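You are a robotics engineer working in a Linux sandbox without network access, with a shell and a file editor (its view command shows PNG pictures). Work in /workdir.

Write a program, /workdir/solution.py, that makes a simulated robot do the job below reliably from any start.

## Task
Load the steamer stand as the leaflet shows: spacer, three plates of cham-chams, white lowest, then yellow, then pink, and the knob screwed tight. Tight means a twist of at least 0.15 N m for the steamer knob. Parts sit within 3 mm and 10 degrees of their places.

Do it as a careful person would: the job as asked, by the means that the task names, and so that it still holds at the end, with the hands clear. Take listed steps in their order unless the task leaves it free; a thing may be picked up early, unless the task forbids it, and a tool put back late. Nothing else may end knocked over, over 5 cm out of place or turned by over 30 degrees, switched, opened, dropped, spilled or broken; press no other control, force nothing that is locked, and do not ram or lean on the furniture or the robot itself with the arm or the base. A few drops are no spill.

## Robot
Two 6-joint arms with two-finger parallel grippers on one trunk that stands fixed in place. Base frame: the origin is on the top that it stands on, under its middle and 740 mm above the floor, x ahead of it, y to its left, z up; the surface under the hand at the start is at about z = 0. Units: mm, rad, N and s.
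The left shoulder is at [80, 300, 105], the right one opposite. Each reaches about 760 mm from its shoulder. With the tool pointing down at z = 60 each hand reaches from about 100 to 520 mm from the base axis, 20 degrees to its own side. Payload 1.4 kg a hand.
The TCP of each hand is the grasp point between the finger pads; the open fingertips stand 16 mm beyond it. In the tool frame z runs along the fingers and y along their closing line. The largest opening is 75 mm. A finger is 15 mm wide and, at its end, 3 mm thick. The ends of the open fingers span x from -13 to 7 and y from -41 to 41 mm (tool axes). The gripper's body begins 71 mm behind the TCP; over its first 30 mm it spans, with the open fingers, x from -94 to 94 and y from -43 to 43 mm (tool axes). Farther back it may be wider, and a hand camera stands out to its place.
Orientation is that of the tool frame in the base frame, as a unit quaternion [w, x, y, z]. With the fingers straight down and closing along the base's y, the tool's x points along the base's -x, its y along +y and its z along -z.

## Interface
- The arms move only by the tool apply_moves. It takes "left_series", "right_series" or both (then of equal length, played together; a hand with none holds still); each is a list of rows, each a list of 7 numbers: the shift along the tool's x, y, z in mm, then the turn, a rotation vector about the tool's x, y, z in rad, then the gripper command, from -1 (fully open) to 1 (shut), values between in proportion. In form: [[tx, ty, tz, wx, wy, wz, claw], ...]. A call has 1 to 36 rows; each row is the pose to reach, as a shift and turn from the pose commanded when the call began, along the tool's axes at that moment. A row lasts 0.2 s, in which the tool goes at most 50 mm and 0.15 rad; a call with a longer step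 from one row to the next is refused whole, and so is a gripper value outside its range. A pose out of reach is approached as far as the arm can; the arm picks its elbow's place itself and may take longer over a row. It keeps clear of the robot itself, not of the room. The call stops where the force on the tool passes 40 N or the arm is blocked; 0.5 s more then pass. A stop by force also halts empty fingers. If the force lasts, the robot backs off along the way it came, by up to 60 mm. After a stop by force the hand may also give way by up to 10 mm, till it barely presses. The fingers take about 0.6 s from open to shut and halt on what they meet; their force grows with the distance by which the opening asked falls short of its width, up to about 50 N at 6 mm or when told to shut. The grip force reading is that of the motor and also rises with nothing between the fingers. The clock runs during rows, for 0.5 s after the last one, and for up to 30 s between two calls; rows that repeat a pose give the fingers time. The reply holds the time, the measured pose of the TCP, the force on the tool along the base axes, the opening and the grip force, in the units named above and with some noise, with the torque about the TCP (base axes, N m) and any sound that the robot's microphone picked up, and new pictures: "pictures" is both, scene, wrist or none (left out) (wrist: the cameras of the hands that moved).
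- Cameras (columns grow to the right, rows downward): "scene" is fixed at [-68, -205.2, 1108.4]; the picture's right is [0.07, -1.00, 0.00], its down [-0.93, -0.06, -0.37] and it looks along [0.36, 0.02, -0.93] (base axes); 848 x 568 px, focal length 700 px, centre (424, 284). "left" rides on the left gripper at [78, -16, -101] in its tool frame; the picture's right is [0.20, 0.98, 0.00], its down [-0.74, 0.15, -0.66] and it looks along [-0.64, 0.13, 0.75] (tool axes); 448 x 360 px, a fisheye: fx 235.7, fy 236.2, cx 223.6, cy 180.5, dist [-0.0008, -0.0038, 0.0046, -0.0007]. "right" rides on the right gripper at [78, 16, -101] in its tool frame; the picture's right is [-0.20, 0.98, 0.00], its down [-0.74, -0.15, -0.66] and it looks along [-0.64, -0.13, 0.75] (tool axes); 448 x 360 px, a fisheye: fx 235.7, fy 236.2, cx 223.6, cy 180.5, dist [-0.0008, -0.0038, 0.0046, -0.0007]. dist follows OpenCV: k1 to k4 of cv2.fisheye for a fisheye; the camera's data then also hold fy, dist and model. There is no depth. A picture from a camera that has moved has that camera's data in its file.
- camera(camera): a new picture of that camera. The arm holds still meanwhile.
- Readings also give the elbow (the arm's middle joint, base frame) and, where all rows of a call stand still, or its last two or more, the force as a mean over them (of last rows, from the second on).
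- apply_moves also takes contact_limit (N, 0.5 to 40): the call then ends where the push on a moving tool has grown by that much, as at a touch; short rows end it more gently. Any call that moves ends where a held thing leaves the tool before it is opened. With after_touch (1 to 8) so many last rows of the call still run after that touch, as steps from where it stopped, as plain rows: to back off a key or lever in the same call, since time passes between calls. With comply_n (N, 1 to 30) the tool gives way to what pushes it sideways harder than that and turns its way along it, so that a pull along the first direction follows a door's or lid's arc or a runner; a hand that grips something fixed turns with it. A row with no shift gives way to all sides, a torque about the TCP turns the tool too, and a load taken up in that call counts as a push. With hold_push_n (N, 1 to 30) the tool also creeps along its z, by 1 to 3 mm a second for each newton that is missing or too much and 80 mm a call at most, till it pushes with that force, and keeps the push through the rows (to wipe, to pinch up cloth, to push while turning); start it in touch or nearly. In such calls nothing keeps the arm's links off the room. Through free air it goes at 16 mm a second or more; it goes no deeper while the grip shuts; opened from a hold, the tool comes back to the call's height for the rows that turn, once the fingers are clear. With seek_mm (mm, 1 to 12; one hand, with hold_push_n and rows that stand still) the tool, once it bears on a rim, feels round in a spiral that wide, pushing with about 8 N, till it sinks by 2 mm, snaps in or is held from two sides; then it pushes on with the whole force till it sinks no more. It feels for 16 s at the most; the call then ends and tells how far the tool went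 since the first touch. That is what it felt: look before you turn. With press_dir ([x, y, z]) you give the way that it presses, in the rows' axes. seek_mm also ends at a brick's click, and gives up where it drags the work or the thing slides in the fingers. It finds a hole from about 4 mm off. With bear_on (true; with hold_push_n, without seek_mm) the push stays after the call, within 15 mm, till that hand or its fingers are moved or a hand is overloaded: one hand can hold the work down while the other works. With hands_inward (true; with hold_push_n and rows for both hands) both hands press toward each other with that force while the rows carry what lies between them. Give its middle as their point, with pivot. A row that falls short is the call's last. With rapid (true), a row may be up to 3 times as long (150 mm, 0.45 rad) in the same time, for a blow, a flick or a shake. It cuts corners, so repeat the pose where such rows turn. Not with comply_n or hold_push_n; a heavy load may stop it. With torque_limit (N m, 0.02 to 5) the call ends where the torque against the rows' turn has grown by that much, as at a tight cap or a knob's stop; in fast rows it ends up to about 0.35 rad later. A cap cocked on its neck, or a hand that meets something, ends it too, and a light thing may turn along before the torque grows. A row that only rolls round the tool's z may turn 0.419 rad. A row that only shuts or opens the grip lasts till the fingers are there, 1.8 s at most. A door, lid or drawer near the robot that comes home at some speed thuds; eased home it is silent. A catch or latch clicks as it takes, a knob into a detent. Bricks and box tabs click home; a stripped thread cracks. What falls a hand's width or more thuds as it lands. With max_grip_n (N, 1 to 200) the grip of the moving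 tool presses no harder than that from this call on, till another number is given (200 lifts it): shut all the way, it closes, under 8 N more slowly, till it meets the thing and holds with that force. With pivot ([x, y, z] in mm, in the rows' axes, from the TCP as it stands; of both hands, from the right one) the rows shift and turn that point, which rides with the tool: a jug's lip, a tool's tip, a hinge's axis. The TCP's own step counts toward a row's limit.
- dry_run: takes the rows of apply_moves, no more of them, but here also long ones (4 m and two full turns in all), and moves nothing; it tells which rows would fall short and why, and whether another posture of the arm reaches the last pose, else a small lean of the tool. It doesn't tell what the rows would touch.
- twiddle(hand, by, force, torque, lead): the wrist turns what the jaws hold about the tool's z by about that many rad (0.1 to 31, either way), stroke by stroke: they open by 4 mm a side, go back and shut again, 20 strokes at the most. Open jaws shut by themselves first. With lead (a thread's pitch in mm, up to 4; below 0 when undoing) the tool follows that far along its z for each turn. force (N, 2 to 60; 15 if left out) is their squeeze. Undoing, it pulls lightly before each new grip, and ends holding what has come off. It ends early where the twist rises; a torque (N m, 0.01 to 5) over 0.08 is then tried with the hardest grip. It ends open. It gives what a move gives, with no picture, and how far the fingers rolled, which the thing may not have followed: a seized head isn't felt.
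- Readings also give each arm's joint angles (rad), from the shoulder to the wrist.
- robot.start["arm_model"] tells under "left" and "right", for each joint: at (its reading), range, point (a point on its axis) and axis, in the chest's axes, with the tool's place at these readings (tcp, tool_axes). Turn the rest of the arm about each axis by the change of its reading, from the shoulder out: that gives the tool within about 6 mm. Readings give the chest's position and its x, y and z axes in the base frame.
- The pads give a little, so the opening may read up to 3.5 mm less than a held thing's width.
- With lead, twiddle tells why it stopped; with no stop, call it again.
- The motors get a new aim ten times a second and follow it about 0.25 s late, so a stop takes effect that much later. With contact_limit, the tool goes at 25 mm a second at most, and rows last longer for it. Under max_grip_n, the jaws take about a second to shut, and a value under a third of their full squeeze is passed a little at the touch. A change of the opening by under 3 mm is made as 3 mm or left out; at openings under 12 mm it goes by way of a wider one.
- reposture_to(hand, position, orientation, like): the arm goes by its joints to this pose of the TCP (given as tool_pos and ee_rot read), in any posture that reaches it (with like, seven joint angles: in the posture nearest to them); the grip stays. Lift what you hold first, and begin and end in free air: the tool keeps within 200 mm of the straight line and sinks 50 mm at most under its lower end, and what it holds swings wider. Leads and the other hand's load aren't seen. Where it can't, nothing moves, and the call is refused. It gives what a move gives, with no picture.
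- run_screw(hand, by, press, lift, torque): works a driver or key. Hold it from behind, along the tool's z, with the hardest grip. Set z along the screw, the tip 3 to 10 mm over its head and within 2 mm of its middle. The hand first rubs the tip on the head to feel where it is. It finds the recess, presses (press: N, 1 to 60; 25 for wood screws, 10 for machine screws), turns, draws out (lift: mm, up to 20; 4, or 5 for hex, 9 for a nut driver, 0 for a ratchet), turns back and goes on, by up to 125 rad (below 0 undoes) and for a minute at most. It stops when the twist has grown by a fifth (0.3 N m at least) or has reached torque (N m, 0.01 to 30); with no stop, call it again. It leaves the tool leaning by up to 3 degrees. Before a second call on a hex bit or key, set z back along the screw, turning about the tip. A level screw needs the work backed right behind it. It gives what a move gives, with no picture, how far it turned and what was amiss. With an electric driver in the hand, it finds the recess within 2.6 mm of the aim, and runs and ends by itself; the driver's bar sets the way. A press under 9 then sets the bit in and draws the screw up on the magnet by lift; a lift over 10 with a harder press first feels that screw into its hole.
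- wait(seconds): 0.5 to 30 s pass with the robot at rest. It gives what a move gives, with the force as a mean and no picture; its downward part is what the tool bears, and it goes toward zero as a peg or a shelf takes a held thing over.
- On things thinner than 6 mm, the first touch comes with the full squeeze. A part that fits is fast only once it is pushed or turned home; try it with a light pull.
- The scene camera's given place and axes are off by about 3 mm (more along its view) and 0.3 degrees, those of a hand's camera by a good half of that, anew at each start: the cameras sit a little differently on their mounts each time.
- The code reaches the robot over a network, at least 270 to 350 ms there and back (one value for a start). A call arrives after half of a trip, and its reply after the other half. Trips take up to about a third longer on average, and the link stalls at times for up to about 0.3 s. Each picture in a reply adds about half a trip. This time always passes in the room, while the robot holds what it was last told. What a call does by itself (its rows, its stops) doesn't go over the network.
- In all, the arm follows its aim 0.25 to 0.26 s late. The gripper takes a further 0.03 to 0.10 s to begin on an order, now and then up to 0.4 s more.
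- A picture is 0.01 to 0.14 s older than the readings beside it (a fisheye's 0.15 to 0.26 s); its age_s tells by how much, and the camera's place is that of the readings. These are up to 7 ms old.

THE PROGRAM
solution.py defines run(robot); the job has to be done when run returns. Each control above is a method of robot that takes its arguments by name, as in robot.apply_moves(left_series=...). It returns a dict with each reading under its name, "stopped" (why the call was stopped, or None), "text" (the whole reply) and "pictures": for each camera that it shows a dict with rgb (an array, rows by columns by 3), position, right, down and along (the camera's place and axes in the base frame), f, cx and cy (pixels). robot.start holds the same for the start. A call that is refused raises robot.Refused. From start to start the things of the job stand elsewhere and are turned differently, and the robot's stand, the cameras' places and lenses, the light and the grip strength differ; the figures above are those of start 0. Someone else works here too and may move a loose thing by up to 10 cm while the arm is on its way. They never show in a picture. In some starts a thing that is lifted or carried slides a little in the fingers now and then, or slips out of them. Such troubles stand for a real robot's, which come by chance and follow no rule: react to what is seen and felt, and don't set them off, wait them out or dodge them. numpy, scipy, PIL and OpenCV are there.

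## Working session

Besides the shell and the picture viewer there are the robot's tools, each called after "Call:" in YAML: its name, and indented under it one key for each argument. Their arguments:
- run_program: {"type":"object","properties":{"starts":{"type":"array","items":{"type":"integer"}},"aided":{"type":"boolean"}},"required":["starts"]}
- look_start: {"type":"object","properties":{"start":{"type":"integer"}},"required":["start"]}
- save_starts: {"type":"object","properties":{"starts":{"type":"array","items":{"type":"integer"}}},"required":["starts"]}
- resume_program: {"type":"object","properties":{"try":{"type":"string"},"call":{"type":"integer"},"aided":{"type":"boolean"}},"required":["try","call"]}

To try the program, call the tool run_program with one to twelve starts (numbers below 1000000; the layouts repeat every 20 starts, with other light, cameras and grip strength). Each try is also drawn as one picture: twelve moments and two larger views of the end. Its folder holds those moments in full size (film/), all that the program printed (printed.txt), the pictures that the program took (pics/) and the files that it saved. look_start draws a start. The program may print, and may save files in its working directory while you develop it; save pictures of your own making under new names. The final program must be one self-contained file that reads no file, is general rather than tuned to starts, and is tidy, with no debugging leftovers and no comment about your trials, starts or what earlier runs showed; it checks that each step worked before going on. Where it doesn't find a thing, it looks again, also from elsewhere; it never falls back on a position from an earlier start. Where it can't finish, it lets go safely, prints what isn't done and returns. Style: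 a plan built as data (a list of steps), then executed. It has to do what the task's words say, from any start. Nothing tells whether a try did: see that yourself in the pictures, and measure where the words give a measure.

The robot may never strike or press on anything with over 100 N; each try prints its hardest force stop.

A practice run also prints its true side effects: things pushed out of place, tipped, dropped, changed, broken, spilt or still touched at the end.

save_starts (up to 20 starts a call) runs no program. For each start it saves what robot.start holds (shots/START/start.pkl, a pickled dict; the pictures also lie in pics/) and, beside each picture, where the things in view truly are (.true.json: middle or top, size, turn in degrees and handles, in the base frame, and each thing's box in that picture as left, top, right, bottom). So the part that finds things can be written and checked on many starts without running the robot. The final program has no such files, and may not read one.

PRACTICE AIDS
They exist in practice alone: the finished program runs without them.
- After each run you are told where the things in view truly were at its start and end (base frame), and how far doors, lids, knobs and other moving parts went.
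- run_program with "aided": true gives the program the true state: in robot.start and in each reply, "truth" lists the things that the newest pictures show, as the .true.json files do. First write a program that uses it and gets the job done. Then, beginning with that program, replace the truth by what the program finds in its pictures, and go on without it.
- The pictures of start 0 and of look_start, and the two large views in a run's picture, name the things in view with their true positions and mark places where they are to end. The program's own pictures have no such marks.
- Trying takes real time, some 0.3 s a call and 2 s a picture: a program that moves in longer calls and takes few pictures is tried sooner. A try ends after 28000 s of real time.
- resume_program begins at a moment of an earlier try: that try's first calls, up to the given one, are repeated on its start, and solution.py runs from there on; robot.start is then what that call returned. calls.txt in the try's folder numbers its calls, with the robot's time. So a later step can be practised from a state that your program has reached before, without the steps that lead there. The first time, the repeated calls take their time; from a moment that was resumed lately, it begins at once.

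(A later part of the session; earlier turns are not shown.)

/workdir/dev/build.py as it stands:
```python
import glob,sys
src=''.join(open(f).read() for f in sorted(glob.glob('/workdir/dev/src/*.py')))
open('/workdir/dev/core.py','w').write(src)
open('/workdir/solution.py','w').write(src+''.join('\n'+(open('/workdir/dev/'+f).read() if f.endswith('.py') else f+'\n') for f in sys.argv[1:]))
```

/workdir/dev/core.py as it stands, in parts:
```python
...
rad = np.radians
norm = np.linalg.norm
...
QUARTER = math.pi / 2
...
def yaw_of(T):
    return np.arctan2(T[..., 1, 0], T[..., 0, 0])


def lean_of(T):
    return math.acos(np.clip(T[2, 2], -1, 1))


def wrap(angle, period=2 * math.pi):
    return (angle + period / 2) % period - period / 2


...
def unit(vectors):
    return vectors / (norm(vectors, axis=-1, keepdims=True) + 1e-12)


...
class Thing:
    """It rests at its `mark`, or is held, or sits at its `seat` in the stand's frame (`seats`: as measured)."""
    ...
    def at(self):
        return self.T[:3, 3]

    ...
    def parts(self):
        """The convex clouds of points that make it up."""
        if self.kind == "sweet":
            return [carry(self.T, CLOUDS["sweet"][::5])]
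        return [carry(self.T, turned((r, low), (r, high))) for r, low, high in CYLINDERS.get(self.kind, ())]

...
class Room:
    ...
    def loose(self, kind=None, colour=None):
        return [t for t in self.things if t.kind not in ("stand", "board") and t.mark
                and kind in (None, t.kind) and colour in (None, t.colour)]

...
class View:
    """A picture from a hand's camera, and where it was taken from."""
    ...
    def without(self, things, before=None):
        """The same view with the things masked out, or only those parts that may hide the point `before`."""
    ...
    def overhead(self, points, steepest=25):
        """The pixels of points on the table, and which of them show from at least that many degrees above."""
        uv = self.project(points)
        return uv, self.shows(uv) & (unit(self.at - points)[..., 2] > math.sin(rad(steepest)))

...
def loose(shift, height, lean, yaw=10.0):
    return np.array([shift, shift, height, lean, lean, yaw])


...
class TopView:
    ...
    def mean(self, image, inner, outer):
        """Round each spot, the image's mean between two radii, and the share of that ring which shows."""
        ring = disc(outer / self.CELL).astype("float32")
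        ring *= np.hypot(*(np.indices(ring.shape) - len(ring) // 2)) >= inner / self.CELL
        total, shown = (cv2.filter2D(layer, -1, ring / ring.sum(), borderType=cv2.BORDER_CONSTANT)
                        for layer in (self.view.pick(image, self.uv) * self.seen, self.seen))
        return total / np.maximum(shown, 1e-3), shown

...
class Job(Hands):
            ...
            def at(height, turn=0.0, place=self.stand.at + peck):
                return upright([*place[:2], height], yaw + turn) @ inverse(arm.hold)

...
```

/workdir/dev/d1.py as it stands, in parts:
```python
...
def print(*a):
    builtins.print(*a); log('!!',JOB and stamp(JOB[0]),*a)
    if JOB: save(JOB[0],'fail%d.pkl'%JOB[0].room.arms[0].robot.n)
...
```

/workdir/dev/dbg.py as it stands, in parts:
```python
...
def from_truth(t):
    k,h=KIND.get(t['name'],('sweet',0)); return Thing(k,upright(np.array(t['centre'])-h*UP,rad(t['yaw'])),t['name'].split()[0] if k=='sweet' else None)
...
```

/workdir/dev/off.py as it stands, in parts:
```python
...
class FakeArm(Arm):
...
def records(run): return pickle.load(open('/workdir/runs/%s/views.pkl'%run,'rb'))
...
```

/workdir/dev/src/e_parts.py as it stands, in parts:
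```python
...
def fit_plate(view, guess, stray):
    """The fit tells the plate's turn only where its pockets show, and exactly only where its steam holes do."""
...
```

```bash
cd /workdir/dev; cat src/i_job.py src/z_run.py; cat d1.py off.py dbg.py
```

```text
# ---------------------------------------------------------------- handling things

SQUEEZE = {"sweet": 4.4, "spacer": 30, "plate": 200, "knob": 30}
IN_HAND = {"sweet": loose(2, 2, 0.15, 0.2), "spacer": loose(1, 2, 0.04), "plate": loose(4, 4, 0.1), "knob": loose(1, 2, 0.04)}
POCKETS = upright(POCKET_OUT * flat(QUARTER * np.arange(4)) + (POCKET_FLOOR + SWEET_HALVES[2]) * UP, QUARTER * np.arange(4))
PECKS = np.vstack([np.zeros(3), circle(1.8, 0, 6)[0], circle(3.6, 0, 10)[0]])
FLAT_WIDTH = 23.1
THREAD_START, PITCH = 161.0, 1.0
RUNNING_PUSH, TIGHTENING_PUSH, SEATING_TORQUE = 3.0, 14.0, 0.2


class Hands(Scout):
    """Picks things up and sets them down."""

    def __init__(self, room, eyes):
        super().__init__(room, eyes)
        self.planner = Planner(room, self)

    def glide(self, arm, T, step=8.0):
        if not arm.slide(T, step):
            raise Setback(f"the {arm.side} hand was held up")

    def come_down(self, arm, T):
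        self.glide(arm, backed_off(T, 8))
        arm.slide(T, 3, backed_off(T, 8))
        return arm.settle(T, 0.65, 4)

    def take(self, move):
        """Look at the thing once more from just above, grip it and lift it."""
        arm, thing = move.arm, move.thing
        planned, roll = thing.T, thing.roll
        self.use(arm)
        arm.width = LOOKING
        if thing not in self.look_from(arm, backed_off(planned @ move.grasp, RISE)).seen:
            self.find_again(arm, thing)
            arm.travel(backed_off(planned @ move.grasp, RISE))
        turn = wrap(yaw_of(thing.T) - yaw_of(planned), math.pi if thing.kind == "sweet" else QUARTER)
        turn *= thing.kind in ("sweet", "plate")
        if gap(thing.at, planned[:3, 3]) > 6 or abs(turn) > rad(15) or (thing.roll != roll and thing.roll_is_sure):
            raise Setback(f"the {thing} lies otherwise than thought")
        T = upright(thing.at, yaw_of(planned) + turn) @ move.grasp
        arm.grip(move.opening)
        if norm(self.come_down(arm, T)) > 4:
            raise Setback(f"the hand cannot get down to the {thing}")
        opening = arm.grip(0, SQUEEZE[thing.kind], 8)
        if not move.width - 7 < opening < move.width + 4:
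            self.let_go(arm, move.opening)
            raise Setback(f"the grip on the {thing} failed")
        if thing.kind == "sweet" and move.width == 2 * SWEET_HALVES[1] and not move.relay and opening < FLAT_WIDTH:
            thing.votes[0] = thing.votes.max() - 50
            self.let_go(arm, move.opening)
            raise Setback(f"the {thing} lies on its side")
        arm.held, arm.hold = thing, inverse(arm.T) @ thing.T
        arm.hold[1, 3] = 0.0
        thing.mark, thing.seat, thing.seats = None, None, []
        self.glide(arm, backed_off(T, RISE))

    def find_again(self, arm, thing):
        """Make sure of a thing that the last picture should have shown."""
        for view in self.tour(arm, thing.at, 3, [thing], until=lambda view: thing in view.seen or thing not in self.room.things):
            if thing in view.seen:
                return
        if thing in self.room.things:
            self.room.things.remove(thing)
        self.last_seen = thing.at
        raise Setback(f"the {thing} is not where it was")

    def inspect(self, arm):
        """Measure how the held thing sits in the fingers."""
        view, thing = self.eyes.look(arm), arm.held
        if arm.opening < GRASPS[thing.kind].width - 8:
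            raise Setback(f"the {thing} is no longer in the hand")
        clear = view if thing.kind == "plate" else view.unmasked().without([self.room.one("stand")], thing.at)
        if fit := FITS[thing.kind](clear, view.tool @ arm.hold, IN_HAND[thing.kind]):
            arm.hold = inverse(view.tool) @ fit.T
        return view

    def let_go(self, arm, opening):
        arm.grip(opening, 200, 3)
        arm.held = None
        arm.slide(backed_off(arm.T, 20), 6)

    def set_down(self, move, goal_in):
        """Lower the held thing to the pose that goal_in(view) gives, let go of it and look at it."""
        arm, thing = move.arm, move.thing
        arm.travel(backed_off(move.goal @ move.grasp, RISE + 2))
        goal, level = goal_in(self.inspect(arm))
        T = goal @ inverse(arm.hold)
        if thing.kind == "sweet":
            got = goal @ move.grasp @ arm.hold
            T = upright(goal[:3, 3], wrap(yaw_of(goal) - yaw_of(got), math.pi)) @ shifted(goal @ move.grasp, -got[:3, 3])
            T = shifted(T, max(15 * abs(got[2, 0]), 6 * thing.askew) * UP)
        T = landing(T, move.width, level)
        self.come_down(arm, T)
        self.let_go(arm, move.width + LETTING_GO)
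        return T

    def put_aside(self, move):
        arm, thing, spot = move.arm, move.thing, move.goal[:3, 3]
        lies_flat = FLAT_WIDTH < arm.opening < 30
        T = self.set_down(move, lambda view: (move.goal, BOARD_TOP * (self.room.off_board(spot) < 0)))
        thing.votes = 25.0 * (ROLLS == 0) * lies_flat
        self.room.put(thing, upright(spot, yaw_of(move.goal)))
        arm.width = LOOKING
        self.glide(arm, backed_off(T, RISE))
        self.eyes.look(arm)

    def shift(self, thing):
        """Move a thing to an open spot."""
        if not (move := self.planner.relay(thing)):
            raise Setback(f"no way to take hold of the {thing}")
        self.take(move)
        self.put_aside(move)

    def free_up(self, things):
        """Move a neighbour away from things that cannot be taken. Without one, they may have been mistaken."""
        for thing in things:
            for other in sorted(self.room.loose(), key=lambda other: other.distance(thing.at[None])[0]):
                if other is not thing and other.distance(thing.at[None])[0] < 60 and (move := self.planner.relay(other)):
                    self.take(move)
                    return self.put_aside(move)
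        self.room.things.remove(things[0])
        raise Setback(f"no way to take hold of the {things[0]}")

    def choose(self, candidates, goals, onward):
        """A move that takes one of candidates() straight to a goal; stops on the way are made first."""
        for _ in range(8):
            things, costs = candidates(), {arm: onward(arm) for arm in self.arms}
            if not (move := self.planner.best(things, goals, costs)):
                self.free_up(things)
            elif move.thing.kind == "sweet" and move.thing.mark and not move.thing.askew and self.make_sure_of_roll(move.thing):
                self.search(move.thing.at)
            elif move.relay:
                self.take(move)
                self.put_aside(move)
            else:
                return move
        raise Setback("no move was found")

    def recover(self):
        """Bring the hands into the clear, put down what they hold and find what is lost."""
        for arm in self.room.arms:
            thing = arm.held
            if thing and arm.grip(0, rows=3) < GRASPS[thing.kind].width - 8:
                self.room.things.remove(thing)
                self.last_seen, arm.held = arm.T[:3, 3], None
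            if not arm.held:
                arm.grip(max(arm.opening, 34), 200)
            for _ in range(12):
                if arm.travel_clearance(arm.q)[0] > 4 or not arm.slide(backed_off(arm.T, 15)):
                    break
            if arm.held:
                self.put_aside(self.planner.rid(arm))
        self.search(self.last_seen)


class Job(Hands):
    """The steps of the leaflet. Each goes on from where an earlier attempt left off."""

    def survey(self):
        for arm in self.room.arms:
            if arm.T[2, 3] < 200:
                arm.slide(pose([*arm.T[:2, 3], 215], hand_axes(0, rad(30))), 15)
        self.find_discs()
        self.find_small_things()

    @property
    def stand(self):
        return self.room.one("stand")

    def sight_stack(self, arm):
        """Measure the stand, or the plate on top of it, with this arm's camera."""
        target = self.room.top or self.stand
        stack = [thing for thing in self.room.things if thing.stacked] + [self.stand]
        for count in (2, 3):
            views = self.tour(arm, target.at + 20 * UP, count, stack, (190, 230, 280))
            if target not in self.room.things:
                break
            if sum(target in view.seen for view in views) >= count - 1:
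                return
        raise Setback(f"the {target} is not where it was")

    def make_room(self):
        """Move away what the plates on the stand would cover or cut off."""
        for thing in self.room.loose():
            if thing.kind != "plate" and thing in self.room.things and self.planner.cut_off(thing):
                self.shift(thing)

    def bring_to_rod(self, kind):
        """Take a part and enter the stud in its bore. Returns the arm, and the tool's pose for a height and turn."""
        planner = self.planner

        def candidates():
            return [thing for thing in self.room.loose(kind) if planner.shaded(thing)] or self.room.loose(kind)

        goals = self.stand.T @ upright(ON_THE_ROD * UP, QUARTER * np.arange(4))
        move = self.choose(candidates, goals, lambda arm: planner.onto_rod(arm, goals, kind))
        arm = move.arm
        if kind == "plate":
            self.sight_stack(arm)
        self.take(move)
        if kind != "plate":
            self.sight_stack(arm)
        yaw = yaw_of(move.goal) + wrap(yaw_of(self.stand.T) - yaw_of(move.goal), QUARTER)
        arm.travel(upright([*self.stand.at[:2], OVER_THE_ROD], yaw) @ move.grasp)
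        self.inspect(arm)
        if kind != "plate":
            yaw = yaw_of(arm.T @ arm.hold)
        for peck in PECKS:
            def at(height, turn=0.0, place=self.stand.at + peck):
                return upright([*place[:2], height], yaw + turn) @ inverse(arm.hold)

            self.glide(arm, at(STUD_TOP + 3), 4)
            arm.settle(at(STUD_TOP + 3), 0.5, 6)
            arm.slide(at(STUD_TOP - 11), 2, at(STUD_TOP + 3))
            if self.height(arm) < STUD_TOP - 3:
                return arm, at
        raise Setback(f"the {kind} does not go on the rod")

    @staticmethod
    def height(arm):
        return (arm.T @ arm.hold)[2, 3]

    def thread(self, kind, count):
        """Slide a spacer or plate down the square rod, turning it until its bore fits."""
        room = self.room
        while len(room.stacked(kind)) < count:
            arm, at = self.bring_to_rod(kind)
            thing, last = arm.held, at(STUD_TOP - 11)
            low, high = swing(arm, at(ROD_TOP), rad(52), arm.opening, [thing])
            sweep = [np.arange(0, end, np.copysign(0.14, end))[1:] for end in sorted((low, high), key=abs) if end]
            for turn in [0, *(rad([6, -6, 12, -12]) if kind == "plate" else []), *np.concatenate([[], *sweep])]:
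                arm.slide(at(ROD_TOP - 12, turn), 3, last)
                last = at(ROD_TOP - 12, turn)
                if self.height(arm) < ROD_TOP - 4:
                    break
            else:
                raise Setback(f"the {kind} does not slide down the rod")
            heights = np.arange(ROD_TOP - 12, room.next_seat, -2.0)
            free = arm.clearance(arm.reach(np.array([at(z, turn) for z in heights])), arm.opening + LETTING_GO,
                                 room.stacked("plate"))
            lowest = heights[max(np.argmax(np.r_[free < 1, True]) - 1, 0)]
            arm.slide(at(lowest, turn), 6, last)
            if self.height(arm) > lowest + 6:
                raise Setback(f"the {kind} sticks on the rod")
            self.stand.mark = Landmark(upright(self.stand.at, yaw_of(arm.T @ arm.hold)))
            self.stand.T = self.stand.mark.T
            room.stack(thing, pose(room.next_seat * UP))
            self.let_go(arm, arm.opening + LETTING_GO + 4)
            self.glide(arm, at(OVER_THE_ROD - 20, turn))
            arm.width = LOOKING
            self.sight_stack(arm)

    def pocket_of(self, thing):
        """The pocket of the top plate in which a cham-cham sits well, else None."""
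        seat = inverse(self.room.top.seat) @ thing.seat
        k = gap(POCKETS[:, :3, 3], seat[:3, 3]).argmin()
        well = gap(POCKETS[k, :3, 3], seat[:3, 3]) < 2.4 and abs(wrap(yaw_of(seat) - k * QUARTER, math.pi)) < rad(7)
        return k if well else None

    def fill(self, colour):
        """Lay the four cham-chams of a colour in the top plate's pockets."""
        room, top = self.room, self.room.top
        for _ in range(12):
            amiss = [thing for thing in room.stacked("sweet", colour) if self.pocket_of(thing) is None]
            things = amiss[:1] or room.loose("sweet", colour)
            if not things:
                return
            others = [thing for thing in room.stacked("sweet", colour) if thing not in things]
            empty = np.array([P for P in POCKETS if all(gap((top.T @ P)[:3, 3], other.at) > 20 for other in others)])
            pockets = np.concatenate([empty, empty @ upright((0, 0, 0), math.pi)])
            move = self.choose(lambda: amiss[:1] or room.loose("sweet", colour), top.T @ pockets,
                               lambda arm: self.planner.into_pockets(arm, top.T @ pockets, things))
            pocket = inverse(top.T) @ move.goal
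            self.take(move)

            def goal_in(view):
                plate = view.place(top) if top in view.seen else top.T
                return plate @ pocket, plate[2, 3] + PLATE_TOP

            T = self.set_down(move, goal_in)
            room.stack(move.thing, top.seat @ pocket)
            move.arm.width = LOOKING
            self.glide(move.arm, backed_off(T, RISE))
            if move.thing not in self.eyes.look(move.arm).seen:
                self.find_again(move.arm, move.thing)
        raise Setback(f"the {colour} cham-chams will not sit in their pockets")

    def start_knob(self):
        """Set the knob on the stud."""
        if not self.room.stacked("knob"):
            arm, at = self.bring_to_rod("knob")
            self.room.stack(arm.held, pose(THREAD_START * UP))
            self.let_go(arm, KNOB_OPENING)
            self.glide(arm, at(OVER_THE_ROD + 10))

    def screw(self):
        """Turn the knob down stroke by stroke. It is tight once the stand, pressed to the table, turns along."""
        knob = self.room.one("knob")
        arm, grasp, low, high = self.planner.strokes(knob)
        self.sight_stack(arm)
        yaw = yaw_of(grasp)

        def at(turn):
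            return upright(knob.at, turn) @ grasp

        def twist(end, push, **limit):
            start = wrap(yaw_of(arm.T) - yaw)
            turns = np.r_[[start] * 3, start + (end - start) * eased(2 + int(abs(end - start) / 0.09)), [end] * 3]
            ramp = np.minimum(np.arange(1, len(turns) + 1), np.arange(len(turns))[::-1]) / 3
            return arm.send(arm.reach(at(turns)), push * np.minimum(ramp, 1), **limit)

        arm.width = KNOB_OPENING
        arm.travel(backed_off(at(high), RISE))
        self.come_down(arm, at(high))
        for _ in range(60):
            before, near_the_end = yaw_of(self.stand.T), knob.seat[2, 3] < self.room.next_seat + 1.2
            if arm.grip(0, 50, 4) < 26:
                raise Setback("the knob is not on the stud")
            if not near_the_end:
                twist(low, RUNNING_PUSH)
            elif not twist(low, TIGHTENING_PUSH, torque_limit=SEATING_TORQUE):
                twist(max(wrap(yaw_of(arm.T) - yaw) - rad(30), low), TIGHTENING_PUSH)
            sunk = PITCH * (high - wrap(yaw_of(arm.T) - yaw)) / (2 * math.pi)
            self.room.stack(knob, pose(max(knob.seat[2, 3] - sunk, self.room.next_seat) * UP))
            arm.grip(KNOB_OPENING, 200, 3)
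            twist(high, 0)
            self.eyes.look(arm)
            if abs(wrap(yaw_of(self.stand.T) - before, QUARTER)) > rad(9):
                if near_the_end:
                    return self.glide(arm, backed_off(arm.T, RISE))
                self.room.stack(knob, pose(self.room.next_seat * UP))
            arm.settle(at(high), 0.8, 2)
        raise Stuck("the knob does not get tight")

    def clear_hands(self):
        for arm in self.room.arms:
            arm.width = WIDEST
            arm.park()


# ---------------------------------------------------------------- the plan

Step = namedtuple("Step", "what action arguments")
ATTEMPTS = 15

PLAN = [Step("find the parts", Job.survey, ()),
        Step("put the spacer on the stand", Job.thread, ("spacer", 1)),
        Step("clear the space round the stand", Job.make_room, ())]
for level, colour in enumerate(COLOURS, 1):
    PLAN += [Step(f"put plate {level} on the stand", Job.thread, ("plate", level)),
             Step(f"lay the {colour} cham-chams in it", Job.fill, (colour,))]
PLAN += [Step("set the knob on the stud", Job.start_knob, ()),
         Step("screw the knob tight", Job.screw, ()),
         Step("take the hands away", Job.clear_hands, ())]


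def perform(job, step):
    for attempt in range(ATTEMPTS):
        try:
            if attempt:
                job.recover()
            return step.action(job, *step.arguments)
        except Setback as setback:
            print(f"{step.what}: {setback}")
    raise Stuck("too many setbacks")


def run(robot):
    room = Room()
    room.arms = [Arm(robot, side, room) for side in FOOT]
    job = Job(room, Eyes(room))
    for done, step in enumerate(PLAN):
        try:
            perform(job, step)
        except Stuck as stuck:
            print(f"Giving up ({stuck}). Not done:", "; ".join(step.what for step in PLAN[done:]))
            return
    print("Done.")
import sys,functools,builtins,io,traceback
RESUME=None; STOP=None
LOG=open('log.txt','w')
def log(*a): builtins.print(*a,file=LOG,flush=True)
JOB=[]
def print(*a):
    builtins.print(*a); log('!!',JOB and stamp(JOB[0]),*a)
    if JOB: save(JOB[0],'fail%d.pkl'%JOB[0].room.arms[0].robot.n)
class Counting:
    def __init__(s,r,n=0): s.r=r; s.n=n; s.start=r.start; s.Refused=r.Refused; s.time=0
    def __getattr__(s,k):
        f=getattr(s.r,k)
        def g(**kw):
            s.n+=1; r=f(**kw); s.time=r.get('time',0)
            if r.get('stopped') or any(w in r['text'] for w in('sound','heard','out of reach')): log('   [%d]'%s.n,*[x[:260] for x in extra(r)])
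            return r
        return g
def near_truth(a,thing,p=None):
    p=thing.at if p is None else p; c=[t for t in a.reply.get('truth',[]) if (t['name'] in KIND or 'cham' in t['name']) and from_truth(t).kind==thing.kind and from_truth(t).colour==thing.colour]
    if not c: return ''
    t=min(c,key=lambda t:norm(from_truth(t).at-p)); return 'TRUE %s y%d t%d'%(from_truth(t).at,t['yaw'],t.get('tilt',0))
def describe(m):
    T=m.goal@m.grasp; P=m.thing.T@m.grasp; f=lambda T:'h%.0f t%.0f b%.0f'%(np.degrees(wrap(math.atan2(-T[0,1],T[1,1])-bearing(m.arm,T[:3,3]))),np.degrees(math.asin(-T[2,0])),np.degrees(math.asin(T[2,1])))
    return '%s %s%s at %s %s %s -> %s %s w%d cost %.1f%s'%(m.arm.side,m.thing,' askew'*bool(m.thing.askew),m.thing.at.round(),(m.thing.votes-m.thing.votes.max()).round() if m.thing.kind=='sweet' else '',f(P),m.goal[:3,3].round(),f(T),m.width,m.cost,' RELAY'*m.relay)
def hook(cls,name,before=None,after=None):
    f=getattr(cls,name)
    @functools.wraps(f)
    def g(s,*a,**k):
        x=before and before(s,*a); r=f(s,*a,**k); after and after(s,x,r,*a); return r
    setattr(cls,name,g)
def stamp(s): r=s.room.arms[0].robot; return '[%d v%d t%d]'%(r.n,len(VIEWS),r.time)
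hook(Hands,'take',lambda s,m:log(stamp(s),'take',describe(m)),lambda s,x,r,m:log('   opening',m.arm.opening,m.arm.reply[m.arm.side+'_gripper_force']))
hook(Hands,'inspect',lambda s,a:a.hold.copy(),lambda s,h,r,a:log('   v%d in hand'%(len(VIEWS)-1),(difference(a.hold,h)*[1,1,1,57,57,57]).round(1),a.opening,'est',(a.T@a.hold)[:3,3].round(),near_truth(a,a.held)))
hook(Hands,'come_down',None,lambda s,x,r,a,T:log('   down',r.round(1)))
hook(Hands,'put_aside',None,lambda s,x,r,m:log('   v%d put'%(len(VIEWS)-1),m.thing.at.round(1),m.thing.votes.round(),near_truth(m.arm,m.thing)))
hook(Job,'sight_stack',None,lambda s,x,r,a:log(stamp(s),'stack',s.stand.at.round(1),'y%.0f'%np.degrees(yaw_of(s.stand.T)),near_truth(a,s.room.top or s.stand)))
_h=Job.height
def _height(a): z=_h(a); log('   height %.1f yaw %.0f'%(z,np.degrees(yaw_of(a.T@a.hold)))); return z
Job.height=staticmethod(_height)
def _seats(s,x,r,v):
    P=[(t,s.room.top) for t in s.room.stacked('sweet') if t in v.seen]; o=[]
    for t,top in P:
        X=inverse(top.seat)@t.seats[-1]; k=gap(POCKETS[:,:3,3],X[:3,3]).argmin(); D=inverse(POCKETS[k])@X; o.append('k%d(%.1f %.1f y%.0f)'%(k,*D[:2,3],np.degrees(wrap(yaw_of(D),math.pi))))
    if o and any(sys._getframe(k).f_code.co_name=='find_again' or sys._getframe(4).f_code.co_name=='fill' for k in (5,6,7)): log('   v%d'%(len(VIEWS)-1),'y%.1f'%np.degrees(yaw_of(s.room.top.T)),*o)
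hook(Eyes,'follow_in_pockets',None,_seats)
def _look2(s,x,v,a):
    if sys._getframe(2).f_code.co_name=='screw': k=s.room.one('knob'); log('   v%d knob %.1f stand'%(len(VIEWS)-1,k.seat[2,3]),s.room.one('stand').at.round(1),'y%.1f'%np.degrees(yaw_of(s.room.top.T)),'hand',a.T[:3,3].round(1),s.room.top in v.seen,near_truth(a,s.room.top))
hook(Eyes,'look',None,_look2)
hook(Planner,'strokes',None,lambda s,x,r,k:log('   strokes',r[0].side,'tilt %.0f'%np.degrees(math.asin(-r[1][2,0])),np.degrees(r[2:]).round()))
def save(job,name):
    R=job.room.arms[0].robot; keep_=[(a,a.reply,getattr(a,'cut_short',None)) for a in job.room.arms]; views=getattr(job,'views',[]); job.views=[]
    for a in job.room.arms: a.robot=None; a.reply={k:v for k,v in a.reply.items() if k!='pictures'}; a.cut_short=None
    try:
        with open(name,'wb') as f: Saver(f).dump(job)
    finally:
        job.views=views
        for a,r,c in keep_: a.robot,a.reply,a.cut_short=R,r,c
def pocket_truth(job):
    for r in VIEWS[-1:]:
        T=r['truth'] or []; P=[t for t in T if 'plate' in t['name'] and gap(t['centre'],job.stand.at)<30]
        if P:
            p=max(P,key=lambda t:t['centre'][2]); F=inverse(from_truth(p).T)
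            for t in T:
                if 'cham' in t['name'] and gap(t['centre'],p['centre'])<90 and t['centre'][2]>p['centre'][2]-20:
                    X=F@from_truth(t).T; k=gap(POCKETS[:,:3,3],X[:3,3]).argmin(); D=inverse(POCKETS[k])@X; log('   pocket',k,D[:3,3].round(1),'y%.0f t%d'%(np.degrees(wrap(yaw_of(D),math.pi)),t.get('tilt',0)))
def run(robot):
    robot=Counting(robot); first=0
    if RESUME:
        folder,first,robot.n=RESUME; job=Loader(open('/workdir/runs/%s/state%d.pkl'%(folder,first),'rb')).load()
        for a in job.room.arms: a.robot=robot
        for t in job.room.things: t.seats=getattr(t,'seats',[])
        job.room.found_at=getattr(job.room,'found_at',[t.at for t in job.room.things])
    else:
        room=Room(); room.arms=[Arm(robot,side,room) for side in FOOT]; job=Job(room,Eyes(room))
    JOB.append(job)
    for a in job.room.arms: a.barred=getattr(a,'barred',[])
    try:
        for k,step in list(enumerate(PLAN))[first:STOP]:
            log('==',k,stamp(job),step.what); save(job,'state%d.pkl'%k); perform(job,step)
            if step.action is Job.fill: pocket_truth(job)
        log('== end',stamp(job),'cpu',round(time.process_time())); save(job,'state%d.pkl'%(k+1))
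    except Stuck as e: print('STUCK',e)
    except Exception: print(traceback.format_exc()[-900:])
    finally: dump()
# offline helpers: rebuild views from a views.pkl
exec(open('/workdir/dev/core.py').read()); exec(open('/workdir/dev/dbg.py').read())
class FakeArm(Arm):
    def __init__(s,r,errors=None):
        s.side=r['side']; s.errors=(r['errors'] if errors is None else errors).copy(); s.told_eye=r['told_eye']; s.opening=r['opening']; s._state=r['state']; s.held=None; s.first_motors=r.get('first')
    @property
    def state(s): return s._state
def records(run): return pickle.load(open('/workdir/runs/%s/views.pkl'%run,'rb'))
def load(run,final=True,only=None):
    V=records(run); E={r['side']:r['errors'] for r in V}; out=[]
    for i,r in enumerate(V):
        if only is not None and i not in only: out.append(None); continue
        v=View(r['pic'],FakeArm(r,E[r['side']] if final else None)); v.rec=r; v.tag=r['tag']; out.append(v)
    return out
def replay(run):
    V=records(run); room=Room(); A={}
    for r in V:
        if r['side'] not in A: A[r['side']]=FakeArm(r,USUAL)
    room.arms=list(A.values()); eyes=Eyes(room)
    def views():
        for r in V:
            a=A[r['side']]; a._state=r['state']; a.opening=r['opening']; v=View(r['pic'],a); v.rec=r; v.tag=r['tag']; yield v
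    return room,eyes,views()
def all_truth(V):
    T={}
    for r in V:
        for t in r['truth'] or []: T[(t['name'],tuple(t['centre']))]=t
    return list(T.values())
def crop(v,uv,h=32,k=6,g=.8,marks=(),label=''):
    x,y=np.round(uv).astype(int); im=cv2.copyMakeBorder(v.lens['rgb'],h+200,h+200,h+200,h+200,0)[y+200:y+200+2*h,x+200:x+200+2*h]
    im=cv2.resize((255*(im/255.)**g).astype('uint8'),None,fx=k,fy=k,interpolation=cv2.INTER_CUBIC)[...,::-1].copy()
    for P,c in marks:
        for p in P: cv2.circle(im,tuple(np.round((p-(x-h,y-h)+.5)*k*8).astype(int)),10,c,-1,cv2.LINE_AA,3)
    im=im[::-1,::-1].copy(); cv2.putText(im,label,(3,14),0,.45,(0,255,255),1); return im
def sheet(ims,cols,name='a'):
    ims=[cv2.resize(i,ims[0].shape[1::-1]) for i in ims]
    while len(ims)%cols: ims.append(0*ims[0])
    cv2.imwrite('/workdir/dev/v/%s.png'%name,np.vstack([np.hstack(ims[i:i+cols]) for i in range(0,len(ims),cols)]))
import sys
def compare(room,AT):
    out=[]
    for t in room.things:
        if t.kind=='board': out.append('board %s %.0f'%(t.at[:2].round(),np.degrees(yaw_of(t.T)))); continue
        m=[x for x in AT if (x['name'] in KIND or 'cham' in x['name']) and from_truth(x).kind==t.kind and from_truth(x).colour==t.colour and gap(x['centre'],t.at)<25]
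        if not m: out.append('%s@%s?'%(t,t.at[:2].round())); continue
        x=from_truth(m[0]); d=t.at-x.at; tilt=m[0].get('tilt',0); dy=np.degrees(wrap(yaw_of(t.T)-yaw_of(x.T),math.pi if t.kind=='sweet' else QUARTER))*(t.kind not in('knob','stand'))
        if norm(d)>2.5 or abs(dy)>4 or t.kind=='sweet' and (tilt%180 or t.askew or t.roll or not t.roll_is_sure):
            out.append('%s d%s y%.0f'%(t,d.round(),dy)+(' tilt%d %s'%(tilt,'askew' if t.askew else (t.votes-t.votes.max()).round()) if t.kind=='sweet' else ''))
    return out
def load_room(run):
    d=pickle.load(open('/workdir/runs/%s/room.pkl'%run,'rb')); room=Room(); room.heights,room.to_cards,room.left_wall=d['heights'],d['to_cards'],d['wall']
    for k,c,T,v in d['things']:
        t=Thing(k,T,c); t.votes=v; room.things.append(t)
    for t in room.things:
        if t.kind!='board': room.put(t,t.T)
    return room,d
def state(run,name):
    return Loader(open('/workdir/runs/%s/%s.pkl'%(run,name if isinstance(name,str) else 'state%d'%name),'rb')).load()
def hb(arm,T): return 'h%.0f t%.0f b%.0f'%(np.degrees(wrap(math.atan2(-T[0,1],T[1,1])-bearing(arm,T[:3,3]))),np.degrees(math.asin(-T[2,0])),np.degrees(math.asin(T[2,1])))
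import pickle,time
np.set_printoptions(suppress=True,precision=2,linewidth=200)
VIEWS=[]; TAG=['']
def keep(v,tag,**kw):
    a=v.arm; VIEWS.append(dict(tag=tag,pic=v.lens,side=a.side,state=v.state,opening=a.opening,errors=a.errors.copy(),told_eye=a.told_eye,truth=a.reply.get('truth'),first=a.first_motors,time=a.reply['time'],
        held=a.held and (a.held.kind,a.held.colour,a.hold),things=[(t.kind,t.colour,t.T.copy(),t.seat) for t in a.room.things],**kw)); return v
_look=Arm.look
def _keeping(self):
    import sys; f=sys._getframe(1); names=[]
    while f and len(names)<2:
        if f.f_code.co_name not in ('look','look_from','tour','sweep','<lambda>','<listcomp>'): names.append(f.f_code.co_name)
        f=f.f_back
    return keep(_look(self),TAG[0] or '/'.join(names))
Arm.look=_keeping
def dump(): pickle.dump(VIEWS,open('views.pkl','wb'))
def extra(r): return [x for x in r['text'].split('\n') if not x.startswith(('left_','right_','chest','time','left joints','right joints','truth','pictures'))]
def say(a,tag,T=None):
    r=a.reply; print('%-10s'%tag,'t%.0f'%r['time'],'at',a.T[:3,3],'' if T is None else difference(a.T,T)*[1,1,1,57,57,57],'F',r.get(a.side+'_mean force',r[a.side+'_wrist_force']),'Tz',r[a.side+'_ft_torque'][2],'op',a.opening,r[a.side+'_gripper_force'],*extra(r))
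KIND={'steamer stand':('stand',84),'spacer sleeve':('spacer',12),'steamer plate':('plate',20),'steamer knob':('knob',16)}
def from_truth(t):
    k,h=KIND.get(t['name'],('sweet',0)); return Thing(k,upright(np.array(t['centre'])-h*UP,rad(t['yaw'])),t['name'].split()[0] if k=='sweet' else None)
def truth(a,name,near=None):
    return [(t['centre'],t['yaw'],t.get('tilt')) for t in a.reply.get('truth',[]) if name in t['name'] and (near is None or gap(t['centre'],near)<70)]
class Saver(pickle.Pickler):
    def persistent_id(s,o): return o.__name__ if isinstance(o,type) and globals().get(o.__name__) is o and o.__module__==Room.__module__ else None
class Loader(pickle.Unpickler):
    def persistent_load(s,n): return globals()[n]
```

```bash
cd /workdir/dev; cat t62.py; cat t63.py; cat vm.py; ls ../runs | tail -32; nproc; free -g | head -2
```

```text
exec(open('/workdir/dev/off.py').read())
run,idx=sys.argv[1],[int(x) for x in sys.argv[2].split(',')]
V=load(run,only=idx); ims=[]
for i in idx:
    v=V[i]; r=v.rec; th=[]
    for k,c,T,seat in r['things']: t=Thing(k,T,c); t.seat=seat; th.append(t)
    if r['held']:
        for t in th:
            if t.kind==r['held'][0] and t.colour==r['held'][1] and t.at[2]>60 and t.seat is None: t.T=v.tool@r['held'][2]
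    top=max([t for t in th if t.kind=='plate' and t.stacked],key=lambda t:t.at[2])
    clear=v.without([t for t in th if t is not top],top.parts()[0].mean(0))
    fit=fit_plate(clear,top.T,loose(7.2,7.2,0.018+0.04))
    tr=[from_truth(t) for t in r['truth'] if 'plate' in t['name'] and norm(from_truth(t).at-top.at)<20]
    print(i,r['tag'],'guess',top.at.round(1),fit and (fit.at.round(1),np.degrees(yaw_of(fit.T)).round(1),'lean%.1f'%np.degrees(lean_of(fit.T)),fit.met,fit.plain,np.sqrt(fit.spread.diagonal()[:3]).round(2)),tr and tr[0].at)
    im=(255*(v.rgb/255)**.8).astype('uint8')[...,::-1].copy(); im[clear.free==0]//=2; K=1.5; im=cv2.resize(im,None,fx=K,fy=K,interpolation=cv2.INTER_CUBIC)
    for T,c in ((top.T,(255,0,0)),)+(((fit.T,(0,0,255)),) if fit else ()):
        for p in v.project(carry(T,np.vstack([circle(PLATE_RIM,PLATE_TOP,60)[0],DOTS]))): cv2.circle(im,tuple(np.round((p+.5)*K*8-4).astype(int)),8,c,-1,cv2.LINE_AA,3)
    cv2.putText(im,str(i),(3,14),0,.5,(0,255,255),1); ims.append(im[:400])
sheet(ims[:6],2)
exec(open('/workdir/dev/off.py').read())
ALL=pickle.load(open('alltruth.pkl','rb')); ims=[]
for run,pts in (('032_start20',[(151,-296,10)]),('032_start39',[(133,482,9),(524,828,9),(591,503,9)])):
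    V=load(run); print(run,len(V),[(k,c,T[:2,3].round().tolist()) for k,c,T,s in V[-1].rec['things'] if c in('pink',None)])
    for p in np.array(pts,float):
        if any(gap(T[:3,3],p)<10 for k,c,T,s in V[-1].rec['things']): continue
        S=[(norm(v.at-p),i) for i,v in enumerate(V) if v.unmasked().overhead(p[None],20)[1][0] and 0<v.project(p)[0]<448 and 0<v.project(p)[1]<300]
        for d,i in sorted(S)[:6]: v=V[i]; im=crop(v,v.project(p),80,1.35,.8,label='%d %.0f %s'%(i,d,v.tag[2:])); ims.append(im)
sheet(ims,6)
import pickle,sys,numpy as np,cv2
# usage: vm.py run idx,idx,... cols scale gamma [crop x0,y0,x1,y1]
V=pickle.load(open(sys.argv[1]+'/views.pkl','rb'))
sel=sys.argv[2].split(',')
idx=[int(s) for s in sel] if sel[0].isdigit() else [i for i,v in enumerate(V) if any(v['tag'].startswith(s) for s in sel)]
cols=int(sys.argv[3]); k=float(sys.argv[4]); g=float(sys.argv[5]) if len(sys.argv)>5 else 1
ims=[]
for i in idx[:24]:
    im=V[i]['pic']['rgb']
    if len(sys.argv)>6: x0,y0,x1,y1=map(int,sys.argv[6].split(',')); im=im[y0:y1,x0:x1]
    im=(255*(im/255.)**g).astype('uint8'); im=cv2.resize(im,None,fx=k,fy=k,interpolation=cv2.INTER_CUBIC)[...,::-1].copy()
    cv2.putText(im,'%d %s'%(i,V[i]['tag']),(4,14),0,.5,(0,255,255),1); ims.append(im)
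while len(ims)%cols: ims.append(0*ims[0])
cv2.imwrite('/workdir/dev/v/a.png',np.vstack([np.hstack(ims[i:i+cols]) for i in range(0,len(ims),cols)]))
019_start36
020_start21
020_start22
020_start23
020_start24
020_start25
020_start26
020_start28
020_start30
021_start25
022_start25
023_start21
023_start25
024_start22
024_start25
025_start22
025_start25
026_start25
027_start20
027_start21
027_start22
027_start23
028_start21
029_start23
030_start23
031_start23
032_start20
032_start21
032_start22
032_start32
032_start36
032_start39
2
               total        used        free      shared  buff/cache   available
Mem:               3           0           3           0           0           3
```

```bash
cd /workdir/runs; for r in 032_start22 032_start32; do echo $r; grep -v "^   down\|^   height\|opening" $r/log.txt | cut -c1-170 | tail -45; done
```

```text
032_start22
== 0 [0 v0 t0] find the parts
== 1 [54 v22 t163] put the spacer on the stand
[54 v22 t163] take right spacer at [238.  17.   0.]  h-43 t40 b0 -> [343.  68. 150.] h-3 t40 b0 w18 cost 2.8
[65 v25 t195] stack [343.4  68.4  -0.4] y-3 TRUE [343.  70.   0.] y-91 t0
   v25 in hand [0. 0. 0. 0. 0. 0.] 17.8 est [341.  69. 186.] TRUE [343.  71. 187.] y88 t0
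[83 v28 t231] stack [343.3  68.6  -0.1] y-2 TRUE [343.  70.   0.] y-91 t0
== 2 [83 v28 t231] clear the space round the stand
== 3 [83 v28 t231] put plate 1 on the stand
[87 v30 t244] stack [343.6  68.3  -0.1] y-2 TRUE [343.  70.   0.] y-91 t0
[87 v30 t244] take right plate at [338. 287.   0.]  h-2 t50 b0 -> [343.  69. 150.] h21 t50 b0 w18 cost 1.7
   v31 in hand [  0.5  -0.2   0.6 -10.2  -0.4  -8.9] 18.2 est [342.  67. 183.] TRUE [343.  70. 182.] y-2 t1
[115 v34 t301] stack [343.2  69.4   0.1] y-8 TRUE [343.  71.  35.] y-8 t1
== 4 [115 v34 t301] lay the white cham-chams in it
[117 v35 t307] take right white cham-cham at [ 207. -101.   10.] [  0. -35. -25. -26.] h23 t-16 b0 -> [298.  76.  48.] h114 t-16 b0 w24 cost 0.3
   v36 in hand [-0.4 -0.4  0.6 -2.  -5.4 -0.3] 23.8 est [296.  77.  95.] TRUE [297.  78.  95.] y172 t0
[132 v38 t339] take left white cham-cham at [145. -32.  10.] [  0. -29. -58. -17.] h104 t-16 b0 -> [350. 115.  48.] h114 t-16 b0 w24 cost 0.7
   v39 in hand [-0.1  0.1 -0.5 -2.3 -3.  -0.8] 23.8 est [351. 117.  97.] TRUE [351. 118.  97.] y82 t1
[151 v41 t384] take right white cham-cham at [294. -28.  10.] [  0. -41. -80. -67.] h-46 t40 b8 -> [337.  24.  48.] h33 t40 b8 w24 cost 2.1
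   v42 in hand [-0.3 -0.3 -0.1  1.8  0.4 -2.5] 24.5 est [345.  23.  95.] TRUE [345.  24.  95.] y-99 t0
[172 v44 t428] take right white cham-cham askew at [ 497. -176.   12.] [0. 0. 0. 0.] h-3 t16 b0 -> [ 312. -156.   22.] h-60 t16 b0 w46 cost 6.6 RELAY
   v45 in hand [0. 0. 0. 0. 0. 0.] 45.5 est [ 311. -156.   69.] TRUE [ 312. -156.   67.] y61 t0
   v46 put [ 312.6 -157.    22. ] [ -1.   0. -11.  -5.] TRUE [ 312. -156.   22.] y61 t0
[192 v49 t478] take left white cham-cham at [ 312. -156.   22.] [  0. -17. -17. -31.] h-58 t16 b8 -> [389.  63.  49.] h28 t16 b8 w24 cost 1.2
   v50 in hand [ 0.6  0.1  0.1 -0.5 -1.4 -0.7] 24.5 est [387.  55.  95.] TRUE [387.  55.  96.] y172 t0
!! [218 v55 t540] lay the white cham-chams in it: the white cham-cham is not where it was
!! [253 v70 t628] lay the white cham-chams in it: no way to take hold of the white cham-cham
!! [390 v131 t1069] lay the white cham-chams in it: no way to take hold of the white cham-cham
!! [550 v201 t1594] STUCK cannot find the white cham-cham
032_start32
   v74 in hand [-0.1  0.3  1.3  2.9 -2.2  0.5] 23.8 est [396. 211. 133.] TRUE [395. 212. 134.] y-31 t0
[313 v77 t772] take left yellow cham-cham at [401. 215.  88.] [  0. -63. -69. -51.] h-18 t16 b0 -> [390.  78.  22.] h-56 t16 b0 w24 cost 15.9 RELAY
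   v79 in hand [ 0.7  0.4  1.  -2.5 -1.5 -0.6] 23.5 est [389.  77.  68.] TRUE [388.  79.  69.] y-90 t1
   v80 put [389.4  79.1  22. ] [ 25.  -2.  -7. -20.] TRUE [388.  79.  22.] y-91 t0
[331 v81 t812] take left yellow cham-cham at [389.  79.  22.] [  0. -27. -32. -45.] h-57 t16 b0 -> [394. 209.  88.] h-14 t16 b0 w24 cost 0.2
   [338] stopped in row 6 (left hand): the held thing left the tool; the commanded pose is now the measured one
!! [339 v82 t827] lay the yellow cham-chams in it: the left hand was held up
[345 v83 t836] take left yellow cham-cham at [207. 146.  10.] [   0.  -49. -110.  -34.] h75 t16 b0 -> [399. 213.  88.] h-15 t16 b0 w24 cost 0.2
   [353] stopped in row 8 (left hand): the held thing left the tool; the commanded pose is now the measured one
!! [354 v84 t858] lay the yellow cham-chams in it: the left arm was held up on its way
[362 v86 t876] take left yellow cham-cham at [388.  78.  22.] [  0. -29. -24. -29.] h-54 t16 b0 -> [399. 213.  88.] h-15 t16 b0 w24 cost 0.2
   v87 in hand [-0.3  0.3  0.5  4.8 -4.   0.4] 23.8 est [398. 214. 134.] TRUE [398. 214. 135.] y-30 t0
[380 v90 t912] take left yellow cham-cham at [399. 214.  88.] [  0. -35. -27. -49.] h-16 t16 b0 -> [390.  78.  22.] h-56 t16 b0 w24 cost 15.9 RELAY
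   v92 in hand [ 1.3  0.5  1.3  3.5  0.  -1.3] 23.7 est [390.  81.  69.] TRUE [388.  82.  70.] y-91 t1
   v93 put [390.1  79.3  22. ] [ 25.  -5.  -4. -13.] TRUE [389.  79.  22.] y-91 t0
[401 v94 t955] take left yellow cham-cham at [390.  79.  22.] [  0. -30. -29. -38.] h-57 t16 b0 -> [393. 209.  88.] h-14 t16 b0 w24 cost 0.2
   v95 in hand [ 0.1  0.1  1.  -4.5 -3.4  2.5] 23.7 est [394. 209. 134.] TRUE [394. 209. 134.] y-30 t2
[420 v98 t990] take left yellow cham-cham at [394. 212.  88.] [  0. -38. -34. -53.] h-13 t16 b0 -> [390.  78.  22.] h-56 t16 b0 w24 cost 15.8 RELAY
   v100 in hand [-0.7  0.3  1.1  1.2 -0.4 -0.5] 23.7 est [389.  77.  70.] TRUE [388.  78.  71.] y-91 t2
   v101 put [389.6  78.7  22. ] [ 25.  -5.  -3. -17.] TRUE [388.  79.  22.] y-91 t0
[440 v102 t1033] take left yellow cham-cham at [390.  79.  22.] [  0. -30. -28. -42.] h-57 t16 b0 -> [392. 209.  88.] h-13 t16 b0 w24 cost 0.2
   v103 in hand [-0.5  0.2  0.4  1.8 -1.9  0.9] 23.8 est [392. 210. 135.] TRUE [391. 210. 136.] y-28 t0
[460 v106 t1069] take left yellow cham-cham at [399. 214.  88.] [  0. -36. -30. -59.] h-14 t16 b0 -> [390.  78.  22.] h-56 t16 b0 w24 cost 15.8 RELAY
   v108 in hand [ 1.8  0.5  1.4 -2.1 -1.8  0.6] 23.7 est [390.  78.  68.] TRUE [388.  80.  70.] y-91 t0
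   v109 put [389.7  79.8  22. ] [ 25.  -4.  -3. -20.] TRUE [388.  80.  22.] y-91 t0
[482 v110 t1114] take left yellow cham-cham at [390.  80.  22.] [  0. -29. -28. -45.] h-57 t16 b0 -> [393. 210.  88.] h-13 t16 b0 w24 cost 0.2
   v111 in hand [-0.9  0.2  1.1 -0.7 -3.   1. ] 23.7 est [392. 209. 134.] TRUE [391. 210. 134.] y-29 t1
[501 v114 t1150] take left yellow cham-cham at [393. 212.  88.] [  0. -35. -31. -65.] h-15 t16 b0 -> [390.  78.  22.] h-56 t16 b0 w24 cost 15.8 RELAY
   v116 in hand [-0.5  0.3  0.3  5.7 -1.8 -1.8] 24.5 est [389.  79.  69.] TRUE [388.  80.  70.] y-90 t13
   v117 put [387.1  79.5  22. ] [ 25.  -4.  -5. -15.] TRUE [386.  80.  22.] y-90 t0
[520 v118 t1191] take left yellow cham-cham at [387.  79.  22.] [  0. -29. -30. -40.] h-56 t16 b0 -> [392. 210.  88.] h-13 t16 b0 w24 cost 0.2
   v119 in hand [-0.2  0.1  0.   4.8 -1.5 -0.9] 23.8 est [391. 210. 134.] TRUE [391. 211. 134.] y-29 t0
[543 v122 t1231] take left yellow cham-cham at [400. 215.  88.] [  0. -34. -34. -54.] h-16 t16 b0 -> [390.  78.  22.] h-56 t16 b0 w24 cost 15.9 RELAY
   v124 in hand [ 1.7  0.4  1.7 -6.  -0.4  0.7] 23.5 est [390.  79.  69.] TRUE [388.  80.  70.] y-90 t1
   v125 put [391.   78.2  22. ] [ 25.  -5.  -4. -17.] TRUE [389.  78.  22.] y-91 t0
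[565 v126 t1275] take left yellow cham-cham at [391.  78.  22.] [  0. -30. -29. -42.] h-56 t16 b0 -> [394. 211.  88.] h-13 t16 b0 w24 cost 0.2
   v127 in hand [-0.8  0.2  0.9  4.2 -2.5 -0.3] 23.8 est [393. 211. 134.] TRUE [393. 212. 135.] y-29 t0
[587 v130 t1315] take left yellow cham-cham at [394. 213.  88.] [  0. -37. -33. -62.] h-13 t16 b0 -> [390.  78.  22.] h-56 t16 b0 w24 cost 15.8 RELAY
   v132 in hand [-0.7  0.2  0.9 -0.5 -1.1  0.6] 23.7 est [390.  78.  69.] TRUE [388.  78.  70.] y-91 t3
   v133 put [388.4  78.   22. ] [ 25.  -5.  -4. -17.] TRUE [387.  79.  22.] y-91 t0
[607 v134 t1357] take left yellow cham-cham at [388.  78.  22.] [  0. -30. -29. -42.] h-56 t16 b0 -> [392. 210.  88.] h-12 t16 b0 w24 cost 0.2
   v135 in hand [ 0.3  0.3  0.7  2.5 -3.   0.8] 23.8 est [393. 210. 136.] TRUE [392. 211. 137.] y-28 t0
[625 v138 t1392] take left yellow cham-cham at [398. 214.  88.] [  0. -36. -33. -56.] h-16 t16 b0 -> [390.  78.  22.] h-56 t16 b0 w24 cost 15.8 RELAY
!! [633 v142 t1415] lay the yellow cham-chams in it: the yellow cham-cham is not where it was
!! [788 v212 t1898] STUCK cannot find the yellow cham-cham
```

```bash
cd /workdir/dev; cat > topset.py <<'E'
exec(open('/workdir/dev/off.py').read())
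def things_of(v):
    r=v.rec; th=[]
    for k,c,T,seat in r['things']: t=Thing(k,T,c); t.seat=seat; th.append(t)
    if r['held']:
        for t in th:
            if t.kind==r['held'][0] and t.colour==r['held'][1] and t.at[2]>60 and t.seat is None: t.T=v.tool@r['held'][2]
    return th
def cases(runs):
    for run in runs:
        V=records(run)
        for i,r in enumerate(V):
            if not any(k=='plate' and s is not None for k,c,T,s in r['things']): continue
            v=View(r['pic'],FakeArm(r,r['errors'])); v.rec=r; th=things_of(v)
            top=max([t for t in th if t.kind=='plate' and t.stacked],key=lambda t:t.at[2])
            if norm(v.at-top.at)>460: continue
            pts=top.parts()[0]; clear=v.without([t for t in th if t is not top],pts.mean(0))
            if clear.overhead(pts,18)[1].mean()<0.4: continue
            tr=[from_truth(t) for t in r['truth'] or [] if 'plate' in t['name'] and norm(from_truth(t).at-top.at)<20]
            yield run,i,v,clear,top,th,(tr[0] if tr else None)
RUNS=['022_start25','027_start20','027_start23','032_start22','032_start32']
E
cat > t64.py <<'E'
exec(open('/workdir/dev/topset.py').read())
for run,i,v,clear,top,th,tr in cases(sys.argv[1:] or RUNS):
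    fit=fit_plate(clear,top.T,loose(7.2,7.2,0.018+0.04))
    if not fit: print(run[4:],i,v.rec['tag'][:16],'z%d'%top.at[2],'NONE'); continue
    d=fit.at-(tr or top).at; bad=norm(d[:2])>3 or abs(d[2])>2.5 or lean_of(fit.T)>rad(2)
    if bad or fit.met.get('dots',0)<16: print(run[4:],i,v.rec['tag'][:16],'z%d'%top.at[2],'BAD' if bad else 'ok ',d.round(1),'lean%.1f'%np.degrees(lean_of(fit.T)),'dy%.1f'%np.degrees(wrap(yaw_of(fit.T)-yaw_of((tr or top).T),QUARTER)),*fit.met.values(),'far%d el%d'%(norm(v.at-top.at),np.degrees(math.asin(unit(v.at-top.at)[2]))))
    else: print('.',end='')
E
python3 build.py dbg.py d1.py; time python3 t64.py > /tmp/o.txt; grep -c BAD /tmp/o.txt; grep -c "ok " /tmp/o.txt; grep -c NONE /tmp/o.txt; tr -cd . < /tmp/o.txt | wc -c;  grep "BAD\|NONE" /tmp/o.txt | sed 's/^\.*//' | head -70
```

```text
35
86
0
701
start25 139 screw/perform z115 BAD [-6.1  0.7  2.4] lean0.6 dy4.9 43 far143 el34
start20 86 g/put_aside z35 BAD [ 1.1 -7.5  6.2] lean1.8 dy-8.6 42 far398 el22
start23 57 g/take z35 BAD [ 1.8 -1.8  9.3] lean5.5 dy-1.3 31 far264 el28
start23 69 g/sight_stack z75 BAD [-6.1  6.   0. ] lean7.1 dy2.7 61 far244 el50
start23 140 g/search z75 BAD [ 2.3 -2.5 -1. ] lean0.9 dy-2.7 66 far406 el24
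start23 154 g/search z75 BAD [ 5.9  0.2 -2.7] lean0.4 dy-2.2 64 far317 el27
start32 72 g/sight_stack z75 BAD [-4.4 -4.2  0.5] lean2.3 dy-0.2 45 far244 el49
start32 76 g/find_again z75 BAD [-4.5 -5.1 -1. ] lean8.0 dy1.4 54 far244 el52
start32 78 g/find_again z75 BAD [-3.  -3.7  0.3] lean3.1 dy1.5 55 far239 el53
start32 89 g/find_again z75 BAD [-5.  -5.5 -0.2] lean6.4 dy0.7 52 far243 el52
start32 95 g/inspect z75 BAD [ 0.4 -0.7  0.1] lean2.1 dy0.0 58 62 far161 el65
start32 96 g/fill z75 BAD [ 0.3 -1.1  0.1] lean2.0 dy-0.0 65 44 far164 el65
start32 97 g/find_again z75 BAD [-6.2 -6.2 -0.2] lean5.8 dy0.9 57 far247 el51
start32 98 g/take z74 BAD [ 0.3 -1.2  0.1] lean2.1 dy-0.0 60 44 far161 el67
start32 99 g/find_again z75 BAD [-4.7 -5.2 -0.4] lean5.8 dy2.0 45 far242 el53
start32 105 g/find_again z75 BAD [-5.7 -5.5 -0.6] lean6.2 dy1.0 53 far244 el52
start32 106 g/take z74 BAD [ 0.1 -1.1  0.2] lean2.0 dy0.0 58 42 far160 el68
start32 111 g/inspect z75 BAD [ 0.1 -0.8  0.2] lean2.0 dy0.3 56 60 far162 el65
start32 113 g/find_again z75 BAD [-6.5 -5.8 -0.2] lean5.9 dy-2.4 60 far247 el51
start32 114 g/take z74 BAD [ 0.2 -1.1  0.1] lean2.1 dy0.3 63 44 far160 el67
start32 115 g/find_again z75 BAD [-5.4 -5.  -0.1] lean5.0 dy0.8 51 far241 el53
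start32 121 g/find_again z75 BAD [-5.1 -4.8 -1.4] lean8.1 dy1.9 56 far245 el52
start32 122 g/take z74 BAD [-0.1 -0.6  0. ] lean2.2 dy0.4 65 40 far160 el69
start32 128 g/fill z75 BAD [-0.2 -0.9  0.1] lean2.1 dy-0.0 66 44 far163 el65
start32 129 g/find_again z75 BAD [-6.5 -5.9  0.1] lean5.5 dy-2.3 63 far247 el51
start32 130 g/take z75 BAD [-0.  -0.8  0.1] lean2.0 dy0.1 61 44 far162 el67
start32 131 g/find_again z75 BAD [-5.5 -5.2  0.3] lean3.9 dy0.5 58 far241 el53
start32 135 g/inspect z75 BAD [-0.  -0.9  0.1] lean2.0 dy0.5 57 50 far160 el66
start32 136 g/fill z75 BAD [ 0.2 -0.8  0.4] lean2.2 dy0.6 58 44 far162 el66
start32 137 g/find_again z75 BAD [-5.5 -5.2 -0.8] lean6.8 dy2.0 54 far244 el52
start32 138 g/take z74 BAD [ 0.1 -1.4  0.1] lean2.1 dy0.5 63 42 far158 el68
start32 139 g/find_again z75 BAD [-3.4 -3.9  0.3] lean2.7 dy1.0 51 far239 el53
start32 141 g/find_again z75 BAD [-4.4 -7.5 -0.2] lean6.3 dy-0.3 56 far247 el51
start32 169 g/search z75 BAD [ 2.3  6.8 -3.1] lean1.7 dy-10.7 60 16 far299 el28
start32 194 g/search z75 BAD [ 0.4 -0.9  0.3] lean2.1 dy0.7 56 30 far165 el85
real	0m17.348s
user	0m16.898s
sys	0m0.471s
```

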